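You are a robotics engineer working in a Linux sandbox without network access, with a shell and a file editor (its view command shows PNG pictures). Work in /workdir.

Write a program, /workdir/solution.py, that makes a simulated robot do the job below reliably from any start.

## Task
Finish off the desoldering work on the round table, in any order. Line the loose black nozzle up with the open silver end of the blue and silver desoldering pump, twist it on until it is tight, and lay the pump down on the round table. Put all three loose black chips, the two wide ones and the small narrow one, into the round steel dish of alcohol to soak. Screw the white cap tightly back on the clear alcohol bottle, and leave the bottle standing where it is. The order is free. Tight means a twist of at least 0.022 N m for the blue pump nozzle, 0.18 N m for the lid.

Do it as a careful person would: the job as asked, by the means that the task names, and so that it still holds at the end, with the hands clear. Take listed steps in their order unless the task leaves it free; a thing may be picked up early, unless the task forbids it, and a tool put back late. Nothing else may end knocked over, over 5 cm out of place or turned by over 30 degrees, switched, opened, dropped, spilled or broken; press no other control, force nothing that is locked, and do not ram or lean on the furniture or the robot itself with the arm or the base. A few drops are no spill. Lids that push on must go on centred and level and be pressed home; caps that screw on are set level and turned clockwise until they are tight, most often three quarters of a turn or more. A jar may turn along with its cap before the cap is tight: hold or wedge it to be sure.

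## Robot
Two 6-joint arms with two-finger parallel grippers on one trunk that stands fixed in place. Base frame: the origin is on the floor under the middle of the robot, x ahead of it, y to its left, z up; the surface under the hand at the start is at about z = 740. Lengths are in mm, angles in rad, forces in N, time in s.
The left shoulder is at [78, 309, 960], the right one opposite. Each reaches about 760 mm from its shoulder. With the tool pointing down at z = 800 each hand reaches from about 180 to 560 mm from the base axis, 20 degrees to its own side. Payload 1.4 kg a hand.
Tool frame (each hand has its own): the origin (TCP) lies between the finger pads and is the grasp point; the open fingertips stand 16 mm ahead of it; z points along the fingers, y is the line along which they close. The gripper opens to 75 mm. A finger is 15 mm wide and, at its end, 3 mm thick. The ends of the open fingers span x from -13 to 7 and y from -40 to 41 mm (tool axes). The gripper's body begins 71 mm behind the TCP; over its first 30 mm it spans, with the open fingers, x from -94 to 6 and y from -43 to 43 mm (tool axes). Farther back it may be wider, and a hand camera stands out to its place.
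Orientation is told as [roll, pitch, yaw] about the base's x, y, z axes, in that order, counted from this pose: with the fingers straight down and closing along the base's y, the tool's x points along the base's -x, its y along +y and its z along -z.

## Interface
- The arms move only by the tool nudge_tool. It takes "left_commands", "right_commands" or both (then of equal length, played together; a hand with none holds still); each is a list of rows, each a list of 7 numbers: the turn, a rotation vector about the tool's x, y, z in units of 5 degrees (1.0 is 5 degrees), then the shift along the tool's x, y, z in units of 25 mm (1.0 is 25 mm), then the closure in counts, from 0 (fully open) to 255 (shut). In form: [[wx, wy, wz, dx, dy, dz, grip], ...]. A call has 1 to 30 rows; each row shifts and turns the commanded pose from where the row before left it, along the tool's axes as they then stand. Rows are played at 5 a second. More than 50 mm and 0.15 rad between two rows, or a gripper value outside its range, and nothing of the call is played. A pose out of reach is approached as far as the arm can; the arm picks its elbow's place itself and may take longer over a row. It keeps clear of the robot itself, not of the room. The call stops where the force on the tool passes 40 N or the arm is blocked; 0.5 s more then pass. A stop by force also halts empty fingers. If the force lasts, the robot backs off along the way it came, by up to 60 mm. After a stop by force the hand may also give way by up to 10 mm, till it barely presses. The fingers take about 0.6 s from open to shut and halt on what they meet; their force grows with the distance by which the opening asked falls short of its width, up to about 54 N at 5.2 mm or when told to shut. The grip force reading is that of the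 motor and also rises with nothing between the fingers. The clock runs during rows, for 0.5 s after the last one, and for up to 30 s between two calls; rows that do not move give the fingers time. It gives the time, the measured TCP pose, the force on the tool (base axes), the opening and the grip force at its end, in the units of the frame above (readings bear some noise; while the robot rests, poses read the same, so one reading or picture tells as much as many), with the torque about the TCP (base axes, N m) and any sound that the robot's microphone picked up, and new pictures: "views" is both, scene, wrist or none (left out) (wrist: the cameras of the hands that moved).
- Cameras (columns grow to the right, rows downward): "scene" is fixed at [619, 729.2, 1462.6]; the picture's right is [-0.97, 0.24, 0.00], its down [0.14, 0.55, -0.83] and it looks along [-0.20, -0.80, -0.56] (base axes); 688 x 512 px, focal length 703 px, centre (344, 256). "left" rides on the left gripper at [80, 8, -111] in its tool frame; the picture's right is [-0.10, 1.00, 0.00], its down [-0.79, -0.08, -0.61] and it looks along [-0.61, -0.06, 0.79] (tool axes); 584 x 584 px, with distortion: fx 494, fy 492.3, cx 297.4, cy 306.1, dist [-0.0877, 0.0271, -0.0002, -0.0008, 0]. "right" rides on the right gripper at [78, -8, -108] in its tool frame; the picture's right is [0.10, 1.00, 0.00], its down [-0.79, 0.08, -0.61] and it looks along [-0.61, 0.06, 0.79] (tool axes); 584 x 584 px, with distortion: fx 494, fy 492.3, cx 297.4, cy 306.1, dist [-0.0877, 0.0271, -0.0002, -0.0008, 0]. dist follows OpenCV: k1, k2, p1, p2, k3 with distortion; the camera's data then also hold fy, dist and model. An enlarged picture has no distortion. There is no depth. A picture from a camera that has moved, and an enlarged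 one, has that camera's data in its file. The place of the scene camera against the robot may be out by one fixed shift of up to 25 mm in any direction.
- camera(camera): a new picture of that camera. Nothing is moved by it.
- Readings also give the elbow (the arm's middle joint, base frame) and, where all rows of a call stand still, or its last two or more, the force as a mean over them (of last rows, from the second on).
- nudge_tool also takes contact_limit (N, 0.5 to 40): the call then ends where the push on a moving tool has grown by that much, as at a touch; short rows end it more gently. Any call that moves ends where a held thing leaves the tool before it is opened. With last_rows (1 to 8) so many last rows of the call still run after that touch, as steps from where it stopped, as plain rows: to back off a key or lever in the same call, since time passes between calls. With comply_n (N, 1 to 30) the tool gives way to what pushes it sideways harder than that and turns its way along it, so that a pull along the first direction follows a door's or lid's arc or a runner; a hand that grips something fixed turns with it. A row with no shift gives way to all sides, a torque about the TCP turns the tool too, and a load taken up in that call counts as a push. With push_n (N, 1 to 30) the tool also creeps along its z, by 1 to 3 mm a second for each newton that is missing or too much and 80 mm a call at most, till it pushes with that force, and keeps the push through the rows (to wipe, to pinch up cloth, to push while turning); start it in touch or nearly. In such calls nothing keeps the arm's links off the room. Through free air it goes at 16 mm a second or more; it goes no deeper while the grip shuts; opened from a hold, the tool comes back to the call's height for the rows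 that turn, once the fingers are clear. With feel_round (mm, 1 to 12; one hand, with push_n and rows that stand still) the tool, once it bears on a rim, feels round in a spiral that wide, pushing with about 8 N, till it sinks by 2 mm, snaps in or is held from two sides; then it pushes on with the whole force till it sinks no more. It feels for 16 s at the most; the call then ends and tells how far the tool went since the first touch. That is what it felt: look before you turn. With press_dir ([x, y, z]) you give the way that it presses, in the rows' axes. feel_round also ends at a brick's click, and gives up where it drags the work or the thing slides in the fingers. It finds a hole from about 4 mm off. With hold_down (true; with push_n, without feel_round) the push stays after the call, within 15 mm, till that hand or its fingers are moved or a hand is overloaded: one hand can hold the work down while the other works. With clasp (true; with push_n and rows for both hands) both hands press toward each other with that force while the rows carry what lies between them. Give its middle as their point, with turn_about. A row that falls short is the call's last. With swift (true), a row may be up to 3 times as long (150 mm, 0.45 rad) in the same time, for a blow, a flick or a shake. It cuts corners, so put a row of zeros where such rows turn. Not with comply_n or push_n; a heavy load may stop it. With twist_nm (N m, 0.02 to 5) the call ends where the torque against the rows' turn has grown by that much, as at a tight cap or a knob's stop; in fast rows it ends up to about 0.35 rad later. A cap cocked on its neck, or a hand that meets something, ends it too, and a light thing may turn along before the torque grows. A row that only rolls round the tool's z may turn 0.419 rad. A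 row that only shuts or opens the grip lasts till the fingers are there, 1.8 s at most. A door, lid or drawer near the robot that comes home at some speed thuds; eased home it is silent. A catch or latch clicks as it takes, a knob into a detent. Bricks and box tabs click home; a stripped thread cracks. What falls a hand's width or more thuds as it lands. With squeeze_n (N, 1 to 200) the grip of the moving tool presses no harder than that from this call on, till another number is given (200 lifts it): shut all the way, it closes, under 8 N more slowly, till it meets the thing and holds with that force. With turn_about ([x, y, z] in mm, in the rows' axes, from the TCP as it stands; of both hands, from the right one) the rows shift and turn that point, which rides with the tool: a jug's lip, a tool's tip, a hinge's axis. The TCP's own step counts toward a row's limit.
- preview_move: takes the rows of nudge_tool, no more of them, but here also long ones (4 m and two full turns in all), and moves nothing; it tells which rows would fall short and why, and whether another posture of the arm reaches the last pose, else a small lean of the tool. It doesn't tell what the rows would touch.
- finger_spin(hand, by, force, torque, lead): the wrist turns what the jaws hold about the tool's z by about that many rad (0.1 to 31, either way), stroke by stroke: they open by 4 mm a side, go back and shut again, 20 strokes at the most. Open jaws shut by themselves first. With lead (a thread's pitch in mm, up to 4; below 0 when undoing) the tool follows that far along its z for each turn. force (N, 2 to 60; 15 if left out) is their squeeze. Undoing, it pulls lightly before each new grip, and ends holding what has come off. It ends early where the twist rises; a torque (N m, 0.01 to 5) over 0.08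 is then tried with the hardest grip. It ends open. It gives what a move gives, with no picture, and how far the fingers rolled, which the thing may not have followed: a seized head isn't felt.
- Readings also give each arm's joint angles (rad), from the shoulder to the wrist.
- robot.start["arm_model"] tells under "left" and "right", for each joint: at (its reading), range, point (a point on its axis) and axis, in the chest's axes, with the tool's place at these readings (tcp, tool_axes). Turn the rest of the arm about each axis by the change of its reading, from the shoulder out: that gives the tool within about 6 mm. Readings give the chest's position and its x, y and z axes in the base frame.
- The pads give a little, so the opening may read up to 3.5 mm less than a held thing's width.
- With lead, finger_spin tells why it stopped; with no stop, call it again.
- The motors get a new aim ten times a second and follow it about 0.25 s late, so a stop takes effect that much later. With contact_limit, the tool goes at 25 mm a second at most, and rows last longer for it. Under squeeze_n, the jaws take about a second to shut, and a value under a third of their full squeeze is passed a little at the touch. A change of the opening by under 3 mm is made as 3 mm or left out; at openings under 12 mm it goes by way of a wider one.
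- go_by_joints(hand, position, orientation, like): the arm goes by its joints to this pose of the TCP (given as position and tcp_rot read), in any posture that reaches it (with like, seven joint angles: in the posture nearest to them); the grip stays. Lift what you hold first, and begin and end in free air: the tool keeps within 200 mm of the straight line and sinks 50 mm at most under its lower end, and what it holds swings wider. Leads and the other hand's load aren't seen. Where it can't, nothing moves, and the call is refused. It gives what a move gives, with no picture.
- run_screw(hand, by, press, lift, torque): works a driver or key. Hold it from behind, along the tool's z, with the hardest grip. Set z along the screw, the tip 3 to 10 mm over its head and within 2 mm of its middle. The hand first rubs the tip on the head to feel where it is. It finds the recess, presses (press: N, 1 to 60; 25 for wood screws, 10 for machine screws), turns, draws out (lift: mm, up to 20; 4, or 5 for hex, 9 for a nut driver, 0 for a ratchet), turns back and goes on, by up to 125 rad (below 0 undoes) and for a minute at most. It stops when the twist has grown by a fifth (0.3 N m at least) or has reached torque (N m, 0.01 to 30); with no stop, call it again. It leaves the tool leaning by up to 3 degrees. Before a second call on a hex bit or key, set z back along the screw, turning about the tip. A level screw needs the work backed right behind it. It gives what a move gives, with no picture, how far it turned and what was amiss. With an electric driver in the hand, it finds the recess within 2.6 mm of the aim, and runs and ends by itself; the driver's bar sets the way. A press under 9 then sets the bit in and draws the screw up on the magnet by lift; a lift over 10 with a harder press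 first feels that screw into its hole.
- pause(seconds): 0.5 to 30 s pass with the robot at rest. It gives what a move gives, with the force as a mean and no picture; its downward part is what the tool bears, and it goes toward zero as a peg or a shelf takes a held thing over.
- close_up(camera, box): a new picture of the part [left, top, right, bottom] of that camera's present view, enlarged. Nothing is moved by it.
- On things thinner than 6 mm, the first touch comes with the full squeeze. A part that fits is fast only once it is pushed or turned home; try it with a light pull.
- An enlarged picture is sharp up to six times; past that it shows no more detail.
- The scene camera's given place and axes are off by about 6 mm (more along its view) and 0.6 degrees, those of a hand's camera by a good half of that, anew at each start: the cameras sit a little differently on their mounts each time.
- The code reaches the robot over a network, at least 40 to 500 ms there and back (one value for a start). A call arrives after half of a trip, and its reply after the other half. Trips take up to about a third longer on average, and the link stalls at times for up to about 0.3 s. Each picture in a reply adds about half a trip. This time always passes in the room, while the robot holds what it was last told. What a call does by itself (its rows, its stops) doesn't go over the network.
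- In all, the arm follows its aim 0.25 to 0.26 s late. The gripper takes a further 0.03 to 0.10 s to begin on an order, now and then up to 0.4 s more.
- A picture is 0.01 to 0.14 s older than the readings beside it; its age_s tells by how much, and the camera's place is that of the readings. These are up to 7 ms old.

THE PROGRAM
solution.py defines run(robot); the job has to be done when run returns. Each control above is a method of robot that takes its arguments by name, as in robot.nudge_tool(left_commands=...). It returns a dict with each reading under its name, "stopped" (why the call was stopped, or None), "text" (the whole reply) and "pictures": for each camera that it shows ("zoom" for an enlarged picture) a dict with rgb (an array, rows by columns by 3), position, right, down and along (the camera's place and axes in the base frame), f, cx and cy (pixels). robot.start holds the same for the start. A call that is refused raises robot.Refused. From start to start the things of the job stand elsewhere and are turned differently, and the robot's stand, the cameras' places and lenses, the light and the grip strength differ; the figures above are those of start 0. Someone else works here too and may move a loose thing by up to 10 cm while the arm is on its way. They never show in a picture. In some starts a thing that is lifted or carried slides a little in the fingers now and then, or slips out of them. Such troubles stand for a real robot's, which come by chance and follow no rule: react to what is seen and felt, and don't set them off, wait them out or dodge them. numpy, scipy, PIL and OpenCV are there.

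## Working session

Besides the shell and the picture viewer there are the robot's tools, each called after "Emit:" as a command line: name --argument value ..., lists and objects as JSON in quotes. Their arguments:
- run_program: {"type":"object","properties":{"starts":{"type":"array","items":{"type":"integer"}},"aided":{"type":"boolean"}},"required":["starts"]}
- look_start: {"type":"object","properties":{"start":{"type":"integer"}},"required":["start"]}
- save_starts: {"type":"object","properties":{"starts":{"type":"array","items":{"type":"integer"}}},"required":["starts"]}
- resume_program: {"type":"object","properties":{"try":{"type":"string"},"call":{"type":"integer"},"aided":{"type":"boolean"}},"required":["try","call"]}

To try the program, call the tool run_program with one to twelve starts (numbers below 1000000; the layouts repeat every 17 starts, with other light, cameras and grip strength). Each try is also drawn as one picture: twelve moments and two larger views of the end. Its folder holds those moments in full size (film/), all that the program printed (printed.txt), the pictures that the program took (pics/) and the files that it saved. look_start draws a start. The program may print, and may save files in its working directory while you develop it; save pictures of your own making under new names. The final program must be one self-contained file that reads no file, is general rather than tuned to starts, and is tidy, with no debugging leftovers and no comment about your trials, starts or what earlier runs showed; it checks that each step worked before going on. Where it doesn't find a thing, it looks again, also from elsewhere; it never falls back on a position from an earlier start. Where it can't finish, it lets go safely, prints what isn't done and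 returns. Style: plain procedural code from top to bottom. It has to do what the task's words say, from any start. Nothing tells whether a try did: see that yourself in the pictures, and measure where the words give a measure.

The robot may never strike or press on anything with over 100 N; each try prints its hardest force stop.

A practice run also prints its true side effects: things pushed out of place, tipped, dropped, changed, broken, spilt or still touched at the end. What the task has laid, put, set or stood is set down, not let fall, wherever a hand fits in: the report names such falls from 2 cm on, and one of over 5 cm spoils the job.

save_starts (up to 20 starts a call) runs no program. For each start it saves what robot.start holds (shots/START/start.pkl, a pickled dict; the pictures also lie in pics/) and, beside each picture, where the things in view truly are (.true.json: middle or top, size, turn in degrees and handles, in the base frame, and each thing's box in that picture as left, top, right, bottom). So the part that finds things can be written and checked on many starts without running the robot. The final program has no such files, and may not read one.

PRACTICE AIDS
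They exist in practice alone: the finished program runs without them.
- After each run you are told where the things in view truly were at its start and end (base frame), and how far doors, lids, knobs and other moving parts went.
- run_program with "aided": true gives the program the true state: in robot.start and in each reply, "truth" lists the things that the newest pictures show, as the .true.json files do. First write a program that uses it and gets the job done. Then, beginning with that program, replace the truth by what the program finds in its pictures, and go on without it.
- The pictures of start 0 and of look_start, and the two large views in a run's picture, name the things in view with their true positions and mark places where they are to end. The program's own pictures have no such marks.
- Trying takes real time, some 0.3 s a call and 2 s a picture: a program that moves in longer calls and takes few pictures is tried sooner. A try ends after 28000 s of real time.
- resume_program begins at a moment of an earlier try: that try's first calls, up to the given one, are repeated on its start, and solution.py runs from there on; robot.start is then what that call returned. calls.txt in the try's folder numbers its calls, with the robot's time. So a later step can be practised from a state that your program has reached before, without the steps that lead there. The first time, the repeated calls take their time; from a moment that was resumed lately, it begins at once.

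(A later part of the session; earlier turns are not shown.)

```bash
cd /workdir; cat solution.py | sed -n 1,420p
```

```text
"""Finish off the desoldering work: chips into the dish, nozzle on the pump, cap on the bottle.

The arms' readings are several degrees off, so every hand picture is matched against the
weave of the tablecloth as the scene camera sees it.  That gives the true pose of the hand.
All places below are in that table frame, in mm; angles are in rad.
"""
from itertools import product

import cv2
import numpy as np
from scipy.optimize import least_squares
from scipy.spatial import cKDTree
from scipy.spatial.transform import Rotation

HANDS = ("left", "right")
TABLE_Z = 740.0
TABLE_RADIUS = 283.0
CLEAR_Z = 945.0                    # height of the TCP at which the fingers pass over everything
TIP = 16.0                         # the fingertips stand this far ahead of the TCP
UP = np.array([0.0, 0.0, 1.0])
TOOL_DOWN = np.diag([-1.0, 1.0, -1.0])
JOINTS = [0, 1, 3, 4, 5, 6]        # the readings' third joint is fixed
SAG = np.radians([0.0, 0.05, 0.05, 0.7, 0.6, 0.3])    # usual give of each joint per N m

state = {}                         # the robot, its latest readings, the table and the things
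arms = {}                          # for each hand: its model, calibration and last command


class Trouble(Exception):
    """A step did not work out."""


# ---------------------------------------------------------------- geometry

def norm(v):
    return float(np.linalg.norm(v))


def unit(v):
    return np.asarray(v, float) / norm(v)


def turn(rotvec):
    return cv2.Rodrigues(np.asarray(rotvec, float))[0]


def rotvec_of(matrix):
    return Rotation.from_matrix(matrix).as_rotvec()


def orthonormal(matrix):
    u, _, vt = np.linalg.svd(matrix)
    return u @ vt


def attitude(yaw, lean=0.0):
    """Tool axes: turned by yaw, the fingers leaning away from the camera's side by lean."""
    return turn([0, 0, yaw]) @ turn([0, -lean, 0]) @ TOOL_DOWN


def heading(angle):
    return np.array([np.cos(angle), np.sin(angle), 0.0])


def wrap(angle):
    return (angle + np.pi) % (2 * np.pi) - np.pi


def at_height(point, height):
    return np.array([point[0], point[1], TABLE_Z + height])


# ---------------------------------------------------------------- arm model

def load_arm(hand, start):
    model = start["arm_model"][hand]
    chest = np.array(start["chest position"], float)
    axes = np.array(model["axis"], float)[JOINTS]
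    camera = make_view(start["pictures"][hand])
    position, rotation = read_pose(hand, start)
    arm = dict(at=np.array(model["at"])[JOINTS], limits=np.array(model["range"])[JOINTS],
               points=np.array(model["point"])[JOINTS] + chest,
               axes=axes / np.linalg.norm(axes, axis=1)[:, None],
               tcp=np.array(model["tcp"]) + chest, tool=orthonormal(np.array(model["tool_axes"]).T),
               eye=rotation.T @ (camera["C"] - position), eye_axes=rotation.T @ camera["R"],
               offsets=np.zeros(6), sag=SAG.copy(), shift=np.zeros(3),
               fix=(np.zeros(3), np.zeros(3)), grip=0, held=None)
    arm["limits"][2, 0] = 0.5    # the elbow stays bent
    arms[hand] = arm
    arm["aim"] = read_joints(hand)


def chain(hand, q):
    """The tool's place and axes, and each joint's point and axis, at the joint angles q."""
    arm = arms[hand]
    rotation, shift, points, axes = np.eye(3), np.zeros(3), [], []
    for point, axis, angle in zip(arm["points"], arm["axes"], q - arm["at"]):
        points.append(rotation @ point + shift)
        axes.append(rotation @ axis)
        step = turn(axis * angle)
        shift = shift + rotation @ (point - step @ point)
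        rotation = rotation @ step
    return rotation @ arm["tcp"] + shift, rotation @ arm["tool"], np.array(points), np.array(axes)


def gravity_torques(hand, q):
    position, rotation, points, axes = chain(hand, q)
    middles = np.array([(points[1] + points[2]) / 2, (points[2] + points[3]) / 2, points[4],
                        points[5], position + rotation @ [-44, 0, -90]])
    weights = np.array([1.5, 1.0, 0.45, 0.4, 0.7]) * 9.81e-3
    torques = np.zeros(6)
    for j in range(1, 6):
        lever = weights[j - 1:] @ (middles[j - 1:] - points[j])
        torques[j] = axes[j, 1] * lever[0] - axes[j, 0] * lever[1]
    return torques


def true_chain(hand, q):
    """As chain, but where the arm truly stands when its joints read q."""
    arm = arms[hand]
    position, rotation, points, axes = chain(hand, q + arm["offsets"] + arm["sag"] * gravity_torques(hand, q))
    shift = arm["shift"] + arm["fix"][0]
    return position + shift, turn(arm["fix"][1]) @ rotation, points + shift, axes


def solve_joints(hand, position, rotation, q, model=true_chain, steps=40, margin=0.0):
    """Joint readings near q that bring the tool to a pose, and by how much (mm) they miss it."""
    low, high = (arms[hand]["limits"] + [margin, -margin]).T
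    for _ in range(steps):
        here, axes_here, points, axes = model(hand, q)
        error = np.r_[position - here, 200 * cv2.Rodrigues(rotation @ axes_here.T)[0].ravel()]
        if norm(error) < 0.02:
            break
        jacobian = np.vstack([np.cross(axes, here - points).T, 200 * axes.T])
        pull = jacobian.T @ error
        jacobian *= ((q > low) | (pull > 0)) & ((q < high) | (pull < 0))
        step = np.linalg.solve(jacobian.T @ jacobian + 50 * np.eye(6), jacobian.T @ error)
        moved = np.clip(q + step * min(1.0, 0.4 / np.abs(step).max()), low, high)
        if np.abs(moved - q).max() < 1e-4:
            break
        q = moved
    return q, norm(error)


def bearing(hand, point):
    """The direction from an arm's base to a point."""
    base = arms[hand]["points"][0]
    return np.arctan2(point[1] - base[1], point[0] - base[0])


def posture(hand, position, rotation, margin=0.06):
    """Joint readings for a pose, well inside their ranges, or None."""
    side = 1.0 if hand == "right" else -1.0
    towards = bearing(hand, position)
    roll = wrap(towards - np.arctan2(-rotation[0, 1], rotation[1, 1]))
    seed = np.array([side * towards, 0.7, 1.3, 1.0, np.pi / 2, np.clip(side * roll, -2, 2)])
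    q, miss = solve_joints(hand, position, rotation, seed)
    low, high = arms[hand]["limits"].T
    return q if miss < 0.3 and np.all(q > low + margin) and np.all(q < high - margin) else None


def read_pose(hand, readings):
    rotation = Rotation.from_euler("xyz", readings[hand + "_tcp_rot"]).as_matrix() @ TOOL_DOWN
    return np.array(readings[hand + "_position"], float), rotation


def read_joints(hand):
    """The joint readings, refined by the finer reading of the tool's place."""
    q = np.array(state["readings"][hand + "_joint angles"], float)[JOINTS]
    return solve_joints(hand, *read_pose(hand, state["readings"]), q, chain, steps=2)[0]


def tool_pose(hand):
    return true_chain(hand, read_joints(hand))[:2]


def other_than(hand):
    return HANDS[hand == "left"]


def opening(hand):
    return state["readings"][hand + "_grip_width"]


# ---------------------------------------------------------------- moving

FRICTION = np.array([4.0, 11.0, 5.0, 3.8, 3.8, 3.8]) * 1e-3    # how far a moving joint trails its command


def call(name, **arguments):
    reply = getattr(state["robot"], name)(**arguments)
    state["readings"].update({key: value for key, value in reply.items() if key != "pictures"})
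    return reply


def rows_through(hand, aims):
    """Rows for nudge_tool that lead the command through a list of joint angles."""
    rows = []
    position, rotation = chain(hand, arms[hand]["aim"])[:2]
    for q in aims:
        next_position, next_rotation = chain(hand, q)[:2]
        spin = rotvec_of(rotation.T @ next_rotation)
        parts = int(max(norm(spin) / 0.145, norm(next_position - position) / 48)) + 1
        for _ in range(parts):
            shift = rotation.T @ (next_position - position) / parts
            rows.append([*map(float, spin / parts / np.radians(5)), *map(float, shift / 25), arms[hand]["grip"]])
            rotation = rotation @ turn(spin / parts)
        position, rotation = next_position, next_rotation
    return rows


def play(hand, path, touching=False, **options):
    """Lead the joints through a list of readings.  Returns True if a twist_nm among the options ended it.

    The command runs ahead by what friction holds back.  What a hand in free air still misses
    at the end goes into the estimate of where its command stands.
    """
    drive, aims = np.zeros(6), []
    for before, q in zip([read_joints(hand), *path], path):
        drive = np.clip(drive + (q - before) / 0.002, -1, 1)
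        aims.append(q + FRICTION * drive)
    rows = rows_through(hand, aims)
    for first in range(0, len(rows), 30):
        stopped = call("nudge_tool", **{hand + "_commands": rows[first:first + 30]}, **options)["stopped"]
        if stopped:
            break
    miss = read_joints(hand) - path[-1]
    share = 0.0 if touching else 0.6 if np.abs(miss).max() < 0.03 else 1.0
    arms[hand]["aim"] = read_joints(hand) if stopped else aims[-1] + share * miss
    for holder in HANDS:
        check_hold(holder)
    if stopped and "torque" not in stopped:
        raise Trouble(f"the {hand} arm was stopped: {stopped}")
    return bool(stopped)


def check_hold(hand):
    thing = arms[hand]["held"]
    if thing and opening(hand) < thing["width"] - 4:
        arms[hand]["held"] = None
        raise Trouble(f"the {thing['kind']} slipped out of the {hand} hand")


def forget_fix(hand):
    """Drop the correction that the last picture gave; it only holds near where that was taken."""
    arms[hand]["fix"] = (np.zeros(3), np.zeros(3))


def swing(hand, q, pace=1.0):
    """Go by the joints to the readings q, through free air."""
    begin = read_joints(hand)
    distance = norm(chain(hand, q)[0] - chain(hand, begin)[0])
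    count = int(max(distance / 35, np.abs(q - begin).max() / 0.11) / pace) + 2
    shares = np.linspace(0, 1, count + 1)[1:]
    forget_fix(hand)
    play(hand, [begin + (q - begin) * (s + (1 - np.cos(np.pi * s)) / 2) / 2 for s in shares])


def line(hand, position, rotation=None, step=15.0, touching=False):
    """Move the tool straight to a pose, by rows of about step mm."""
    q = read_joints(hand)
    begin, begin_rotation = true_chain(hand, q)[:2]
    spin = np.zeros(3) if rotation is None else rotvec_of(rotation @ begin_rotation.T)
    count = int(max(norm(position - begin) / step, norm(spin) / 0.1)) + 1
    path = []
    for share in np.linspace(0, 1, count + 1)[1:]:
        q = solve_joints(hand, begin + share * (position - begin), turn(share * spin) @ begin_rotation, q)[0]
        path.append(q)
    play(hand, path, touching)


def settle(hand, position, rotation, tolerance=1.2, tries=5):
    """Correct the tool in free air until it stands at a pose, asking for less after so many tries."""
    for count, slack in enumerate([0] * tries + [2, 3, 4, 6]):
        here, axes = tool_pose(hand)
        if norm(position - here) < tolerance + slack and norm(rotvec_of(rotation @ axes.T)) < 0.02 + 0.01 * slack:
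            return
        line(hand, position, rotation, 8)
        if count >= 2:
            check_arrival(hand, position, 8)


def check_arrival(hand, position, slack):
    if norm(tool_pose(hand)[0] - position) > slack:
        raise Trouble(f"the {hand} hand did not get where it was sent")


def set_grip(hand, width, squeeze=200):
    """Open or shut the fingers to a width in mm."""
    arms[hand]["grip"] = int(round(np.clip(255 * (1 - width / 75), 0, 255)))
    if call("nudge_tool", **{hand + "_commands": [[0, 0, 0, 0, 0, 0, arms[hand]["grip"]]]}, squeeze_n=squeeze)["stopped"]:
        arms[hand]["aim"] = read_joints(hand)


# ---------------------------------------------------------------- pictures

def make_view(picture):
    axes = orthonormal(np.array([picture["right"], picture["down"], picture["along"]], float).T)
    lens = np.array([[picture["f"], 0, picture["cx"]], [0, picture.get("fy", picture["f"]), picture["cy"]], [0, 0, 1.0]])
    return dict(rgb=np.ascontiguousarray(picture["rgb"]), C=np.array(picture["position"], float), R=axes,
                K=lens, dist=np.array(picture.get("dist", np.zeros(5)), float))


def project(view, points):
    local = (points - view["C"]) @ view["R"]
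    depth = np.maximum(local[..., 2], 1e-3)
    x, y = local[..., 0] / depth, local[..., 1] / depth
    k1, k2, p1, p2, _ = view["dist"]
    if k1:
        r2 = np.minimum(x * x + y * y, 2.0)
        scale = 1 + k1 * r2 + k2 * r2 * r2
        x, y = (x * scale + 2 * p1 * x * y + p2 * (r2 + 2 * x * x),
                y * scale + p1 * (r2 + 2 * y * y) + 2 * p2 * x * y)
    lens = view["K"]
    return np.stack([lens[0, 0] * x + lens[0, 2], lens[1, 1] * y + lens[1, 2]], -1)


def rays(view, pixels):
    flat = cv2.undistortPoints(np.array(pixels, float).reshape(-1, 1, 2), view["K"], view["dist"]).reshape(-1, 2)
    return np.c_[flat, np.ones(len(flat))] @ view["R"].T


def on_level(view, pixels, height=0.0):
    """Where the rays through pixels meet the level plane at a height over the table."""
    directions = rays(view, pixels)
    return view["C"] + directions * ((TABLE_Z + height - view["C"][2]) / directions[:, 2])[:, None]


def sample(view, points, image=None):
    """The picture's values at a two-dimensional array of points in space."""
    pixels = project(view, points).astype(np.float32)
    return cv2.remap(view["rgb"] if image is None else image, pixels[..., 0], pixels[..., 1], cv2.INTER_LINEAR)


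def level_grid(corner, shape, pitch, height=0.0):
    grid = np.empty((*shape, 3), np.float32)
    grid[..., 0] = (corner[0] + pitch * np.arange(shape[0]))[:, None]
    grid[..., 1] = corner[1] + pitch * np.arange(shape[1])
    grid[..., 2] = TABLE_Z + height
    return grid


def displaced(view, change):
    """A view whose camera is shifted by change[:3] and turned by change[3:] mm at 300 mm."""
    return dict(view, C=view["C"] + change[:3], R=turn(change[3:] / 300) @ view["R"])


def blur(image, sigma):
    return cv2.GaussianBlur(image, (0, 0), sigma)


def scene_view(box=None):
    if box is None:
        view = make_view(call("camera", camera="scene")["pictures"]["scene"])
    else:
        view = make_view(call("close_up", camera="scene", box=[int(v) for v in box])["pictures"]["zoom"])
    return dict(view, C=state["scene"]["C"], R=state["scene"]["R"])


def scene_close_up(middle, reach):
    """An enlarged scene picture of everything within reach of a point."""
    whole = state["scene"]
    rows, columns = whole["rgb"].shape[:2]
    half = reach * whole["K"][0, 0] / norm(middle - whole["C"]) * np.array([1.0, rows / columns])
    centre = np.clip(project(whole, middle), half, [columns, rows] - half)
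    return scene_view([*(centre - half), *(centre + half)])


def hand_view(hand, box=None):
    """A new picture of a hand's camera, placed by the calibrated arm model."""
    if box is None:
        view = make_view(call("camera", camera=hand)["pictures"][hand])
    else:
        view = make_view(call("close_up", camera=hand, box=[int(v) for v in box])["pictures"]["zoom"])
    return dict(view, **camera_pose(hand, *tool_pose(hand)), hand=hand, q=read_joints(hand), width=opening(hand))


def camera_pose(hand, position, rotation):
    return dict(C=position + rotation @ arms[hand]["eye"], R=rotation @ arms[hand]["eye_axes"])


# ---------------------------------------------------------------- the hand's true pose, from the tablecloth

MAP_PITCH = 0.6
MAP_SIZE = 1200
PATCH = 18


def weave(rgb):
    """The cloth's fine mottle at unit contrast in a picture of the table's plane, and where it shows."""
    colour = rgb.astype(np.float32)
    grey = np.log(colour.mean(2) + 5)
    smooth = blur(colour, 1.7)
    plain = np.abs(blur(grey, 1.5) - blur(grey, 4.2)) < 0.06
    cloth = plain & (smooth.mean(2) > 45) & (smooth[..., 0] > smooth[..., 2])
    cloth = cv2.erode(cloth.astype(np.uint8), np.ones((5, 5))).astype(np.float32)

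    def local_mean(image, sigma):
        return blur(image * cloth, sigma) / (blur(cloth, sigma) + 1e-4)

    fine = (local_mean(grey, 0.85) - local_mean(grey, 4.2)) * cloth
    return fine / np.sqrt(local_mean(fine * fine, 6.5) + 1e-6) * cloth, cloth


def build_map(views):
    """Lay the weave of the views together; later views replace earlier ones."""
    corner = state["table"][:2] - MAP_SIZE * MAP_PITCH / 2
    grid = level_grid(corner, (MAP_SIZE, MAP_SIZE), MAP_PITCH)
    pattern, known = np.zeros((2, MAP_SIZE, MAP_SIZE), np.float32)
    for view in views:
        fine, cloth = weave(sample(view, grid))
        pattern, known = np.where(cloth > 0, fine, pattern), np.maximum(known, cloth)
    state["map"] = dict(grid=grid, pattern=pattern, known=known)


def match_patches(view, search, most):
    """Points of the table as the view places them, and where the map has the same weave."""
    grid, pattern, known = (state["map"][key] for key in ("grid", "pattern", "known"))
    shown = np.argwhere((sample(view, grid[::8, ::8]).max(2) > 45) & (known[::8, ::8] > 0)) * 8
    if len(shown) < 40:
```

```bash
cd /workdir; sed -n 420,900p solution.py
```

```text
    if len(shown) < 40:
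        return np.zeros((0, 3)), np.zeros((0, 3))
    border = PATCH + search
    low, high = np.maximum(shown.min(0), search), np.minimum(shown.max(0), MAP_SIZE - search)
    fine, cloth = weave(sample(view, grid[low[0]:high[0], low[1]:high[1]]))
    cover = cv2.blur(cloth, (2 * PATCH, 2 * PATCH))[PATCH:-PATCH:16, PATCH:-PATCH:16]
    places = np.argwhere(cover > 0.75) * 16 + PATCH
    seen, mapped = [], []
    for i, j in places[np.unique(np.linspace(0, len(places) - 1, min(most, len(places))).astype(int))]:
        a, b = low + (i, j)
        score = cv2.matchTemplate(pattern[a - border:a + border, b - border:b + border],
                                  fine[i - PATCH:i + PATCH, j - PATCH:j + PATCH], cv2.TM_CCORR)
        k, m = np.unravel_index(score.argmax(), score.shape)
        if score[k, m] > 0.25 * (2 * PATCH) ** 2 and 0 < min(k, m) and max(k, m) < 2 * search:
            shift = [k + peak_offset(*score[k - 1:k + 2, m]) - search, m + peak_offset(*score[k, m - 1:m + 2]) - search, 0]
            seen.append(grid[a, b])
            mapped.append(grid[a, b] + MAP_PITCH * np.array(shift))
    return np.array(seen, float).reshape(-1, 3), np.array(mapped, float).reshape(-1, 3)


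def peak_offset(before, peak, after):
    return 0.5 * (after - before) / max(2 * peak - after - before, 1e-9)


def fit_camera(view, points, pixels):
    """The view with its camera placed so that the points fall on the pixels, and what is left over."""
    fit = least_squares(lambda x: np.r_[(project(displaced(view, x), points) - pixels).ravel(), x * 0.02],
                        np.zeros(6), loss="soft_l1", f_scale=0.3)
    return displaced(view, fit.x), fit.fun[:-6]


def register(view, rough=False):
    """The view with its camera placed by the weave, or None if too little of that is matched."""
    stages = [(100, 2.5, 90), (12, 1.5, 150), (3, 1.0, 250)] if rough else [(20, 1.2, 100), (3, 0.5, 250)]
    for search, tolerance, most in stages:
        seen, mapped = match_patches(view, search, most)
        if len(seen) < 15:
            return None
        agree = cv2.findHomography(seen[:, :2], mapped[:, :2], cv2.RANSAC, tolerance, maxIters=5000)[1].ravel() > 0
        if agree.sum() < 12:
            return None
        points, pixels = mapped[agree], project(view, seen[agree])
        view = fit_camera(view, points, pixels)[0]
    return dict(view, points=points, pixels=pixels) if len(points) >= 25 else None


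def look(hand):
    """Take a hand picture and correct the hand's pose by it."""
    arm = arms[hand]
    view = hand_view(hand)
    placed = register(view)
    if placed is None or np.linalg.eigvalsh(np.cov(placed["points"][:, :2].T))[0] < 12 ** 2:
        return view
    position, rotation = tool_pose(hand)
    seen_rotation = placed["R"] @ arm["eye_axes"].T
    seen_position = placed["C"] - seen_rotation @ arm["eye"]
    arm["fix"] = (arm["fix"][0] + seen_position - position,
                  rotvec_of(seen_rotation @ rotation.T @ turn(arm["fix"][1])))
    return placed


# ---------------------------------------------------------------- survey and calibration

def find_table(view):
    """The middle of the round table, from the largest even patch of cloth that a scene picture shows."""
    corner, pitch = np.array([0.0, -600.0]), 3.0
    colour = blur(sample(view, level_grid(corner, (400, 400), pitch)).astype(np.float32), 1) + 1
    warmth = np.log(colour[..., 0] / colour[..., 2])
    light = colour.mean(2) > 0.6 * np.percentile(colour.mean(2), 93)
    cloth = cv2.morphologyEx((light & (warmth < 0.5)).astype(np.uint8), cv2.MORPH_CLOSE, np.ones((9, 9)))
    inside = cv2.circle(np.zeros((241, 241), np.float32), (120, 120), 100, 1, -1)
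    outside = cv2.circle(np.zeros((241, 241), np.float32), (120, 120), 112, 1, 16)
    score = cv2.filter2D(cloth.astype(np.float32), -1, inside - outside, borderType=cv2.BORDER_CONSTANT)
    return at_height(corner + pitch * np.array(np.unravel_index(score.argmax(), score.shape)), 0)


def viewing_posture(hand, point, roll, height, lean=0.0, bank=0.0):
    """Joint readings from which the hand's camera has a point of the table in the clear part of its picture."""
    yaw = bearing(hand, point) + roll
    for extra in np.arange(0.0, 0.9, 0.1):
        for ahead in (0.4, 0.55):
            rotation = attitude(yaw, lean + extra) @ turn([bank, 0, 0])
            sight = rotation @ [-np.sin(ahead), 0, np.cos(ahead)]
            eye = point + sight * height / sight[2]
            position = eye - rotation @ arms[hand]["eye"]
            q = posture(hand, position, rotation)
            if q is not None and position[2] >= CLEAR_Z - 15:
                return q
    return None


def survey_views(hand, detour=0):
    """Pictures of the hand's side of the table from well differing postures; each detour takes other ones."""
    side = 1.0 if hand == "left" else -1.0
    stations = [(-50, 200, 0.0, 320, -0.2, 0.0), (-140, 150, -1.3, 320, 0.0, 0.0), (-170, 60, 0.0, 380, -0.1, 0.2),
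                (-170, 70, 1.1, 310, 0.0, 0.0), (-50, 60, 0.0, 320, 0.25, -0.2)]
    aside = heading(1.1 * detour - 1.1) if detour else np.zeros(3)
    views = []
    for dx, dy, roll, height, lean, bank in stations:
        point = state["table"] + np.array([1, side, 1]) * ([dx, dy, 0] + 60 * aside)
        q = viewing_posture(hand, point, side * (roll + 0.4 * aside[1]), height, lean, side * bank)
        if q is not None:
            go(hand, q)
            views.append(hand_view(hand))
    return views


FINGERTIP = np.array([5.0, 1.6, 15.0])    # the point that find_fingertips sees; y is counted from the pad


def find_fingertips(hand, views):
    """Pixels of the two open fingertips, which stay dark while the background changes."""
    grey = np.max([view["rgb"].mean(2) for view in views], 0).astype(np.float32)
    view = dict(views[0], C=arms[hand]["eye"], R=arms[hand]["eye_axes"])
    tips = []
    for side in (-1, 1):
        u, v = project(view, fingertip(side, 75.0)).astype(int)
        window = cv2.resize(grey[v - 45:v + 45, u - 45:u + 45], None, fx=4, fy=4, interpolation=cv2.INTER_CUBIC)
        dark = window < (np.percentile(window, 2) + np.percentile(window, 70)) / 2
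        _, labels = cv2.connectedComponents(dark.astype(np.uint8))
        rows, columns = np.nonzero(labels == np.bincount(labels[-1][dark[-1]]).argmax())
        end = rows < rows.min() + 24
        tips.append([(columns[end].mean() - 1.5) / 4 + u - 45, (rows[end].mean() - 1.5) / 4 + v - 45])
    return np.array(tips)


def fingertip(side, width):
    return np.array([FINGERTIP[0], side * (width / 2 + FINGERTIP[1]), FINGERTIP[2]])


def calibrate_eye(hand, views):
    """Find where the camera sits on its hand from where it sees the fingertips."""
    arm = arms[hand]
    tips = np.array([fingertip(side, opening(hand)) for side in (-1, 1)])
    pixels = find_fingertips(hand, views)
    view = dict(views[0], C=arm["eye"], R=arm["eye_axes"])
    fit = least_squares(lambda x: np.r_[(project(displaced(view, x), tips) - pixels).ravel() / 0.3, x[:3] / 4, x[3:] / 1.5], np.zeros(6))
    if np.abs(fit.x).max() < 20:
        view = displaced(view, fit.x)
        arm["eye"], arm["eye_axes"] = view["C"], view["R"]


def level_scene(views):
    """Tilt the scene camera until the table is a true plane to all the hand pictures."""
    scene = state["scene"]
    scene_pixels = [project(scene, view["points"]) for view in views]

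    def refit(tilt):
        tilted = displaced(scene, np.r_[0, 0, 0, tilt, 0])
        return tilted, [fit_camera(view, on_level(tilted, pixels), view["pixels"])
                        for view, pixels in zip(views, scene_pixels)]

    fit = least_squares(lambda tilt: np.concatenate([rest for _, rest in refit(tilt - 100)[1]]), np.full(2, 100.0),
                        diff_step=0.003, loss="soft_l1", f_scale=0.3, max_nfev=4)
    state["scene"], fits = refit(fit.x - 100)
    return [view for view, _ in fits]


def calibrate_arms(views):
    """Fit the joints' offsets and give, and the map's place and scale, to the placed hand pictures."""
    middle = state["table"]
    spreads = np.r_[np.radians([2.0, 2.0, 2.0, 3.0, 3.0, 3.0]), np.radians([0.01, 0.08, 0.08, 0.4, 0.4, 0.3]), 1.0, 1.0]

    def apply(x):
        for hand, values in zip(HANDS, x[5:].reshape(2, -1) * spreads):
            arms[hand].update(offsets=values[:6], sag=SAG + values[6:12], shift=np.r_[values[12:], 2 * x[4]])
        spin = turn(0.01 * x[3] * UP)
        return lambda view: dict(view, C=middle + (1 + 0.05 * x[0]) * spin @ (view["C"] - middle) + np.r_[30 * x[1:3], 0],
                                 R=spin @ view["R"])

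    def misfit(x):
        to_base = apply(x)
        errors = [x]
        for view in map(to_base, views):
            model = camera_pose(view["hand"], *true_chain(view["hand"], view["q"])[:2])
            errors += [(view["C"] - model["C"]) / 1.0, cv2.Rodrigues(view["R"] @ model["R"].T)[0].ravel() / 0.004]
        return np.concatenate(errors)

    fit = least_squares(misfit, np.zeros(5 + 2 * len(spreads)), loss="soft_l1", f_scale=2.0, max_nfev=12)
    to_base = apply(fit.x)
    state["scene"] = to_base(state["scene"])
    return [to_base(view) for view in views]


def calibrate(scene_views, hand_views):
    for hand in HANDS:
        calibrate_eye(hand, [view for view in hand_views if view["hand"] == hand])
    build_map(scene_views)
    placed = [view for view in (register(view, rough=True) for view in hand_views) if view is not None]
    placed = calibrate_arms(level_scene(placed))
    scene_views = [dict(view, C=state["scene"]["C"], R=state["scene"]["R"]) for view in scene_views]
    build_map(scene_views)
    return scene_views, placed


def survey():
    """Look the table over with all three cameras and calibrate them and the arms against it."""
    start = state["robot"].start
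    state.update(scene=make_view(start["pictures"]["scene"]), things=[])
    for hand in HANDS:
        load_arm(hand, start)
    for hand in HANDS:
        park(hand)
    whole = scene_view()
    state["table"] = find_table(whole)
    scene_views = [whole] + [scene_close_up(state["table"] + [-110, dy, 0], 210) for dy in (-130, 130)]
    hand_views = []
    for hand in HANDS:
        hand_views += survey_views(hand)
        park(hand)
    scene_views, hand_views = calibrate(scene_views, hand_views)
    views = [prepare(view) for view in scene_views[1:] + hand_views]
    state["table"] = find_rings(views, [(0, TABLE_RADIUS)], state["table"], 45, 2.0)[0]
    return views


# ---------------------------------------------------------------- finding things

FINGER = np.array([[16, -6, 3], [4, -16, 4.5], [-8, -27, 6.5], [-20, -38, 12], [-31, -47, 17],
                   [-43, -68, 22], [-50, -92, 25], [-70, -92, 25]], float)    # z, back x, thickness


def finger_corners(side, width):
    return np.array([[x, side * (width / 2 + y), z] for z, back, thick in FINGER for x in (7, back) for y in (0, thick)])


def prepare(view):
    """Add the picture with the cloth's colour as white, and the part that the own gripper leaves free."""
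    rows, columns = view["rgb"].shape[:2]
    free = np.zeros((rows, columns), np.uint8)
    free[3:-3, 3:-3] = 1
    if "hand" in view:
        own = dict(view, C=arms[view["hand"]]["eye"], R=arms[view["hand"]]["eye_axes"])
        body = np.array([[x, y, -58] for x in (7, -94) for y in (-70, 70)], float)
        for corners in (finger_corners(-1, view["width"]), finger_corners(1, view["width"]), body):
            hull = cv2.convexHull(project(own, corners).astype(np.int32))
            cv2.fillConvexPoly(free, hull, 0)
            cv2.polylines(free, [hull], True, 0, 7)
    grid = state["map"]["grid"][::8, ::8]
    colours = sample(view, grid)[(sample(view, grid, free) > 0) & (state["map"]["known"][::8, ::8] > 0)]
    colours = colours if len(colours) > 30 else view["rgb"].reshape(-1, 3)
    cloth = np.median(colours[colours.mean(1) >= np.percentile(colours.mean(1), 40)], 0)
    return dict(view, tone=(view["rgb"] / cloth).astype(np.float32), free=free.astype(np.float32))


def region(middle, reach, pitch, height):
    count = 2 * int(reach / pitch) + 1
    return level_grid(np.asarray(middle[:2]) - pitch * (count // 2), (count, count), pitch, height)


def correlate(image, kernel):
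    return cv2.filter2D(image, -1, kernel.astype(np.float32), borderType=cv2.BORDER_CONSTANT)


def ring_score(view, grid, radius, pitch):
    """For each point of a level grid, how well edges run along a circle round it, and how much of that shows."""
    tone = np.log(blur(sample(view, grid, view["tone"]), 0.8) + 0.1)
    free = cv2.erode((sample(view, grid, view["free"]) > 0.99).astype(np.float32), np.ones((5, 5)))
    gx, gy = (cv2.Sobel(tone, -1, *order, scale=1 / 8) for order in ((0, 1), (1, 0)))
    xx, yy, xy = (gx * gx).sum(2), (gy * gy).sum(2), (gx * gy).sum(2)
    weight = free / (xx + yy + 0.035 ** 2)
    offsets = np.arange(-int(radius / pitch) - 3, int(radius / pitch) + 4) * pitch
    x, y = np.meshgrid(offsets, offsets, indexing="ij")
    ring = np.exp(-0.5 * ((np.hypot(x, y) - radius) / (0.7 * pitch)) ** 2).astype(np.float32)
    ring /= ring.sum()
    angle = 2 * np.arctan2(y, x)
    score = correlate((xx - yy) * weight, ring * np.cos(angle)) + correlate(2 * xy * weight, ring * np.sin(angle))
    return score, correlate(free, ring)


def best_point(score, grid):
    """The grid's point with the highest score, finer than the grid, and that score."""
    i, j = np.unravel_index(score[1:-1, 1:-1].argmax(), (len(score) - 2, score.shape[1] - 2))
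    i, j = i + 1, j + 1
    steps = np.clip([peak_offset(*score[i - 1:i + 2, j]), peak_offset(*score[i, j - 1:j + 2])], -1, 1)
    return at_height(grid[i, j, :2] + steps * (grid[1, 0, 0] - grid[0, 0, 0]), 0), float(score[i, j])


def find_rings(views, rings, middle, reach, pitch):
    """The place of an upright round thing with edges at rings (height, radius), and how clearly it shows."""
    margin = max(radius for _, radius in rings) + 3 * pitch
    total = shown = 0
    for height, radius in rings:
        grid = region(middle, reach + margin, pitch, height)
        for view in views:
            score, seen = ring_score(view, grid, radius, pitch)
            total, shown = total + score, shown + seen
    score = total / (shown + 0.15 * len(rings) * np.sqrt(len(views)))
    score[np.linalg.norm(grid[..., :2] - middle[:2], axis=2) > reach] = 0
    return best_point(score, grid)


def top_view(views, grid):
    """The middle value of what the views show on a level grid; not a number where none shows it."""
    layers = np.array([np.where(sample(view, grid, view["free"])[..., None] > 0.99, sample(view, grid, view["tone"]), np.nan)
                       for view in views])
    middle = np.maximum(np.isfinite(layers).sum(0) - 1, 0) // 2
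    return np.take_along_axis(np.sort(layers, 0), middle[None], 0)[0]


def features(views, grid):
    """How black, deep blue, white and unlike the cloth the top view is, and where it shows the table."""
    tone = top_view(views, grid)
    known = np.isfinite(tone[..., 0]) & (np.linalg.norm(grid[..., :2] - state["table"][:2], axis=2) < TABLE_RADIUS - 2)
    red, green, blue = np.nan_to_num(tone).transpose(2, 0, 1)
    grey = (red + green + blue) / 3
    bluish = np.clip(6 * (blue - red) / (blue + red + 0.15) - 1.2, 0, 1)
    reddish = np.clip(8 * (red - green) / (red + green + 0.1) - 0.3, 0, 1)
    return dict(black=np.clip((0.62 - grey) / 0.27, 0, 1) * (1 - bluish) * (1 - reddish),
                blue=bluish * np.clip((1.05 - blue) / 0.2, 0, 1),
                white=np.clip(8 * (blue - red) - 0.6, 0, 1) * np.clip((grey - 0.8) / 0.15, 0, 1),
                other=np.clip(np.maximum((0.85 - grey) / 0.2, 12 * (green - red) - 0.3), 0, 1),
                known=known.astype(np.float32))


def box(x0, x1, y0, y1):
    return lambda x, y: np.maximum(np.maximum(x0 - x, x - x1), np.maximum(y0 - y, y - y1))


def around(outside, near, far):
    return lambda x, y: np.maximum(near - outside(x, y), outside(x, y) - far)


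def wide_body(x, y):
    return np.minimum(box(-15.5, 15.5, -5, 5)(x, y), box(-8.5, 8.5, 0, 11)(x, y))


def narrow_body(x, y):
    return box(-9.5, 9.5, -3.2, 3.2)(x, y)


def nozzle_body(x, y):
    return np.hypot(x, y) - 9.5


# Things as they look from above: the height of that view, their reach, and (feature, weight, part),
# where a part is a function that gives the distance outside it.
LOOKS = {
    "wide chip": (3.0, 32, [("black", 1.0, wide_body), ("black", -0.7, around(wide_body, 0.5, 5)),
                            ("other", -0.45, around(box(-15.5, 15.5, -17.5, 11), 4, 10))]),
    "narrow chip": (4.0, 20, [("black", 1.0, narrow_body), ("black", -0.6, around(narrow_body, 0.5, 5)),
                              ("black", -1.0, around(narrow_body, 5, 10)),
                              ("black", -0.4, lambda x, y: box(11, 15, -3, 3)(np.abs(x), y))]),
    "nozzle": (6.0, 17, [("black", 1.0, nozzle_body), ("black", -1.0, around(nozzle_body, 1, 6))]),
    "rolled cap": (22.0, 24, [("white", 1.0, box(-7, 7, -11, 11)), ("white", -1.5, around(box(-8, 8, -14, 14), 2, 8))]),
    "pump": (10.0, 86, [("blue", 0.5, box(9, 62, -10, 10)), ("blue", -0.5, around(box(9, 76, -10, 10), 0.5, 7)),
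                        ("black", 0.2, box(64, 76, -8, 8)), ("other", 0.3, box(-76, 8, -10, 10)),
                        ("other", -0.2, around(box(-76, 76, -10, 10), 1, 7))]),
}


def find_flat(views, kind, middle, reach, pitch, yaws, taken=()):
    """The place and turn of a low thing near middle, and how well it matches.

    taken lists (place, radius) of patches in which it is not to be sought.
    """
    height, extent, parts = LOOKS[kind]
    grid = region(middle, reach + extent, pitch, height)
    seen = features(views, grid)
    offsets = np.arange(-int(extent / pitch), int(extent / pitch) + 1) * pitch
    x, y = np.meshgrid(offsets, offsets, indexing="ij")
    allowed = np.linalg.norm(grid[..., :2] - middle[:2], axis=2) <= reach
    for place, radius in taken:
        allowed &= np.linalg.norm(grid[..., :2] - place[:2], axis=2) > radius
    found = []
    for yaw in yaws:
        score, shown = 0, 1
        for feature, weight, part in parts:
            inside = np.clip(0.5 - part(x * np.cos(yaw) + y * np.sin(yaw), y * np.cos(yaw) - x * np.sin(yaw)) / pitch, 0, 1)
            share = correlate(seen["known"], inside / inside.sum())
            score = score + weight * correlate(seen[feature] * seen["known"], inside / inside.sum()) / (share + 0.01)
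            shown = shown + abs(weight) * (share - 1) / 2
        found.append((*best_point(score * np.clip(shown / 0.8, 0, 1) * allowed, grid), yaw))
    place, score, yaw = max(found, key=lambda entry: entry[1])
    return dict(kind=kind, place=place, yaw=yaw, score=score)


def refine_flat(views, thing, reach=5.0, span=0.2):
    yaws = thing["yaw"] + (np.linspace(-span, span, 11) if len(TURNS[thing["kind"]]) > 1 else np.zeros(1))
    return find_flat(views, thing["kind"], thing["place"], reach, 1.0 if thing["kind"] == "pump" else 0.5, yaws)


RINGS = {"dish": [(46, 41), (46, 44)], "bottle": [(66, 26.25), (75, 26.25), (92.5, 26)], "cap": [(15.5, 13.7)]}
SIZES = {"dish": (45, 47), "bottle": (27, 138), "cap": (15, 17), "nozzle": (11, 28), "pump": (11, 24),
         "wide chip": (19, 6), "narrow chip": (10, 7), "fallen cap": (15, 17), "rolled cap": (16, 29),
         "fallen nozzle": (14, 21)}    # radius and height; a fallen cap lies upside down, a rolled one on its side
TURNS = {"pump": np.arange(60) * np.pi / 30, "wide chip": np.arange(24) * np.pi / 12,
         "narrow chip": np.arange(12) * np.pi / 12, "rolled cap": np.arange(12) * np.pi / 12, "nozzle": [0.0]}

# How well a thing must match when it is sought in several pictures.
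FOUND = {"dish": 0.45, "bottle": 0.33, "cap": 0.5, "pump": 0.54, "nozzle": 0.57, "wide chip": 0.5, "narrow chip": 0.62,
         "fallen cap": 0.5, "rolled cap": 0.78, "fallen nozzle": 0.51}


def footprint(thing):
    """Upright cylinders (place, radius, height) that hold a thing."""
    steps = np.arange(-94, 72, 8.5) if thing["kind"] == "pump" else [0.0]
    return [(thing["place"] + step * heading(thing["yaw"]), *SIZES[thing["kind"]]) for step in steps]


def find(views, kind, middle, reach, others=()):
    """The best match for a kind of thing within reach of a point, away from other things."""
    if kind in RINGS:
        place, score = find_rings(views, RINGS[kind], middle, reach, 1.5)
        return dict(kind=kind, place=find_rings(views, RINGS[kind], place, 3, 0.5)[0], yaw=0.0, score=score)
    taken = [(place, radius + 3) for other in others for place, radius, _ in footprint(other)]
    return refine_flat(views, find_flat(views, kind, middle, reach, 2.5 if kind == "pump" else 1.5, TURNS[kind], taken))


# The outline of the nozzle's black part round the middle of its ring, and the ways in which the
# nozzle can rest: on its foot or on its ring and its tip.  Each is (kind, tilt, the ring's height, yaw).
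NOZZLE_BLACK = np.array([radius * heading(angle) + along * UP for radius, along in ((9.9, -2.3), (9.9, 2.3), (3.2, 8.2))
                         for angle in np.arange(16) * np.pi / 8])
NOZZLE_RESTS = [("nozzle", 0.0, 2.3, 0.0)] + [("fallen nozzle", 1.92, 10.1, yaw) for yaw in np.arange(48) * np.pi / 24]


def fit_nozzle(views, middle):
    """How and where the nozzle rests near a point, by the outline of its black part in each view."""
    pitch, level = 0.7, 7.0
    grid = region(middle, 36, pitch, level)
    near = np.linalg.norm(grid[..., :2] - middle[:2], axis=2) < 14
    parts = [(view, features([view], grid)) for view in views]
    parts = [(view, seen) for view, seen in parts if seen["known"].mean() > 0.3]
    found = []
    for kind, tilt, height, yaw in NOZZLE_RESTS:
        points = at_height(middle, height) + NOZZLE_BLACK @ (turn(yaw * UP) @ turn([0, tilt, 0])).T
        score, shown = np.zeros(grid.shape[:2]), 0.5
        for view, seen in parts:
            corners = (on_level(view, project(view, points), level) - middle)[:, 1::-1] / pitch + 40
            inside = cv2.fillConvexPoly(np.zeros((81, 81), np.uint8), cv2.convexHull(corners.round().astype(np.int32)), 1)
            outside = cv2.dilate(inside, np.ones((9, 9))) - inside
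            kernel = inside / inside.sum() - outside / outside.sum()
            score += correlate((seen["black"] ** 2 - 0.5) * seen["known"], kernel)
            shown += correlate(seen["known"], np.abs(kernel) / 2)
        place, match = best_point(score / shown * near, grid)
        found.append(dict(kind=kind, place=place, yaw=yaw, score=match))
    return max(found, key=lambda thing: thing["score"])


def find_on_table(views, kind, others):
    """The best match for a kind of thing anywhere on the table.  The cap and the nozzle may have fallen over."""
    found = []
    for _ in range(4 if kind == "nozzle" else 1):
        found.append(find(views, kind, state["table"], TABLE_RADIUS + 10, others + found))
    if kind == "nozzle":
        return max((fit_nozzle(views, patch["place"]) for patch in found), key=lambda thing: thing["score"])
    if kind == "cap" and found[0]["score"] < FOUND["cap"]:
        return find_on_table(views, "rolled cap", others)
    if kind == "cap" and np.median(top_view(views, region(found[0]["place"], 3.5, 1.0, 15.5))) < 0.8:
        return dict(found[0], kind="fallen cap")    # its shaded inside shows
    return found[0]


# ---------------------------------------------------------------- fitting round things to their edges

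def outline(view, origin, axis, shape):
    """Points on the edges that a round thing shows to a view, and the edges' directions there.

    Each entry of shape is (kind, radius, place along the axis[, second place]); kind is a
    "whole" ring, its "near" or "far" part, or the two "sides" of a cylinder.
    """
    towards = view["C"] - origin
    towards = towards - axis * (towards @ axis)
    front, across = unit(towards), np.cross(axis, unit(towards))
    points, directions = [], []
    for kind, radius, *along in shape:
        limit = np.arccos(min(radius / norm(towards), 0.9))
        if kind == "sides":
            places, angles = np.tile(np.linspace(*along, 12), 2), np.repeat([limit, -limit], 12)
        else:
            angles = {"whole": np.linspace(-np.pi, np.pi, 48, endpoint=False), "near": np.linspace(-limit, limit, 24),
                      "far": np.linspace(limit, 2 * np.pi - limit, 24)}[kind]
            places = np.full(len(angles), along[0])
        spokes = np.outer(np.cos(angles), front) + np.outer(np.sin(angles), across)
        points.append(origin + np.outer(places, axis) + radius * spokes)
        directions.append(np.tile(axis, (len(angles), 1)) if kind == "sides" else np.cross(axis, spokes))
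    return np.vstack(points), np.vstack(directions)


def edge_normals(view, points, directions):
    """The pixels of an outline's points, the outline's normals there, and the size of a pixel in mm."""
```

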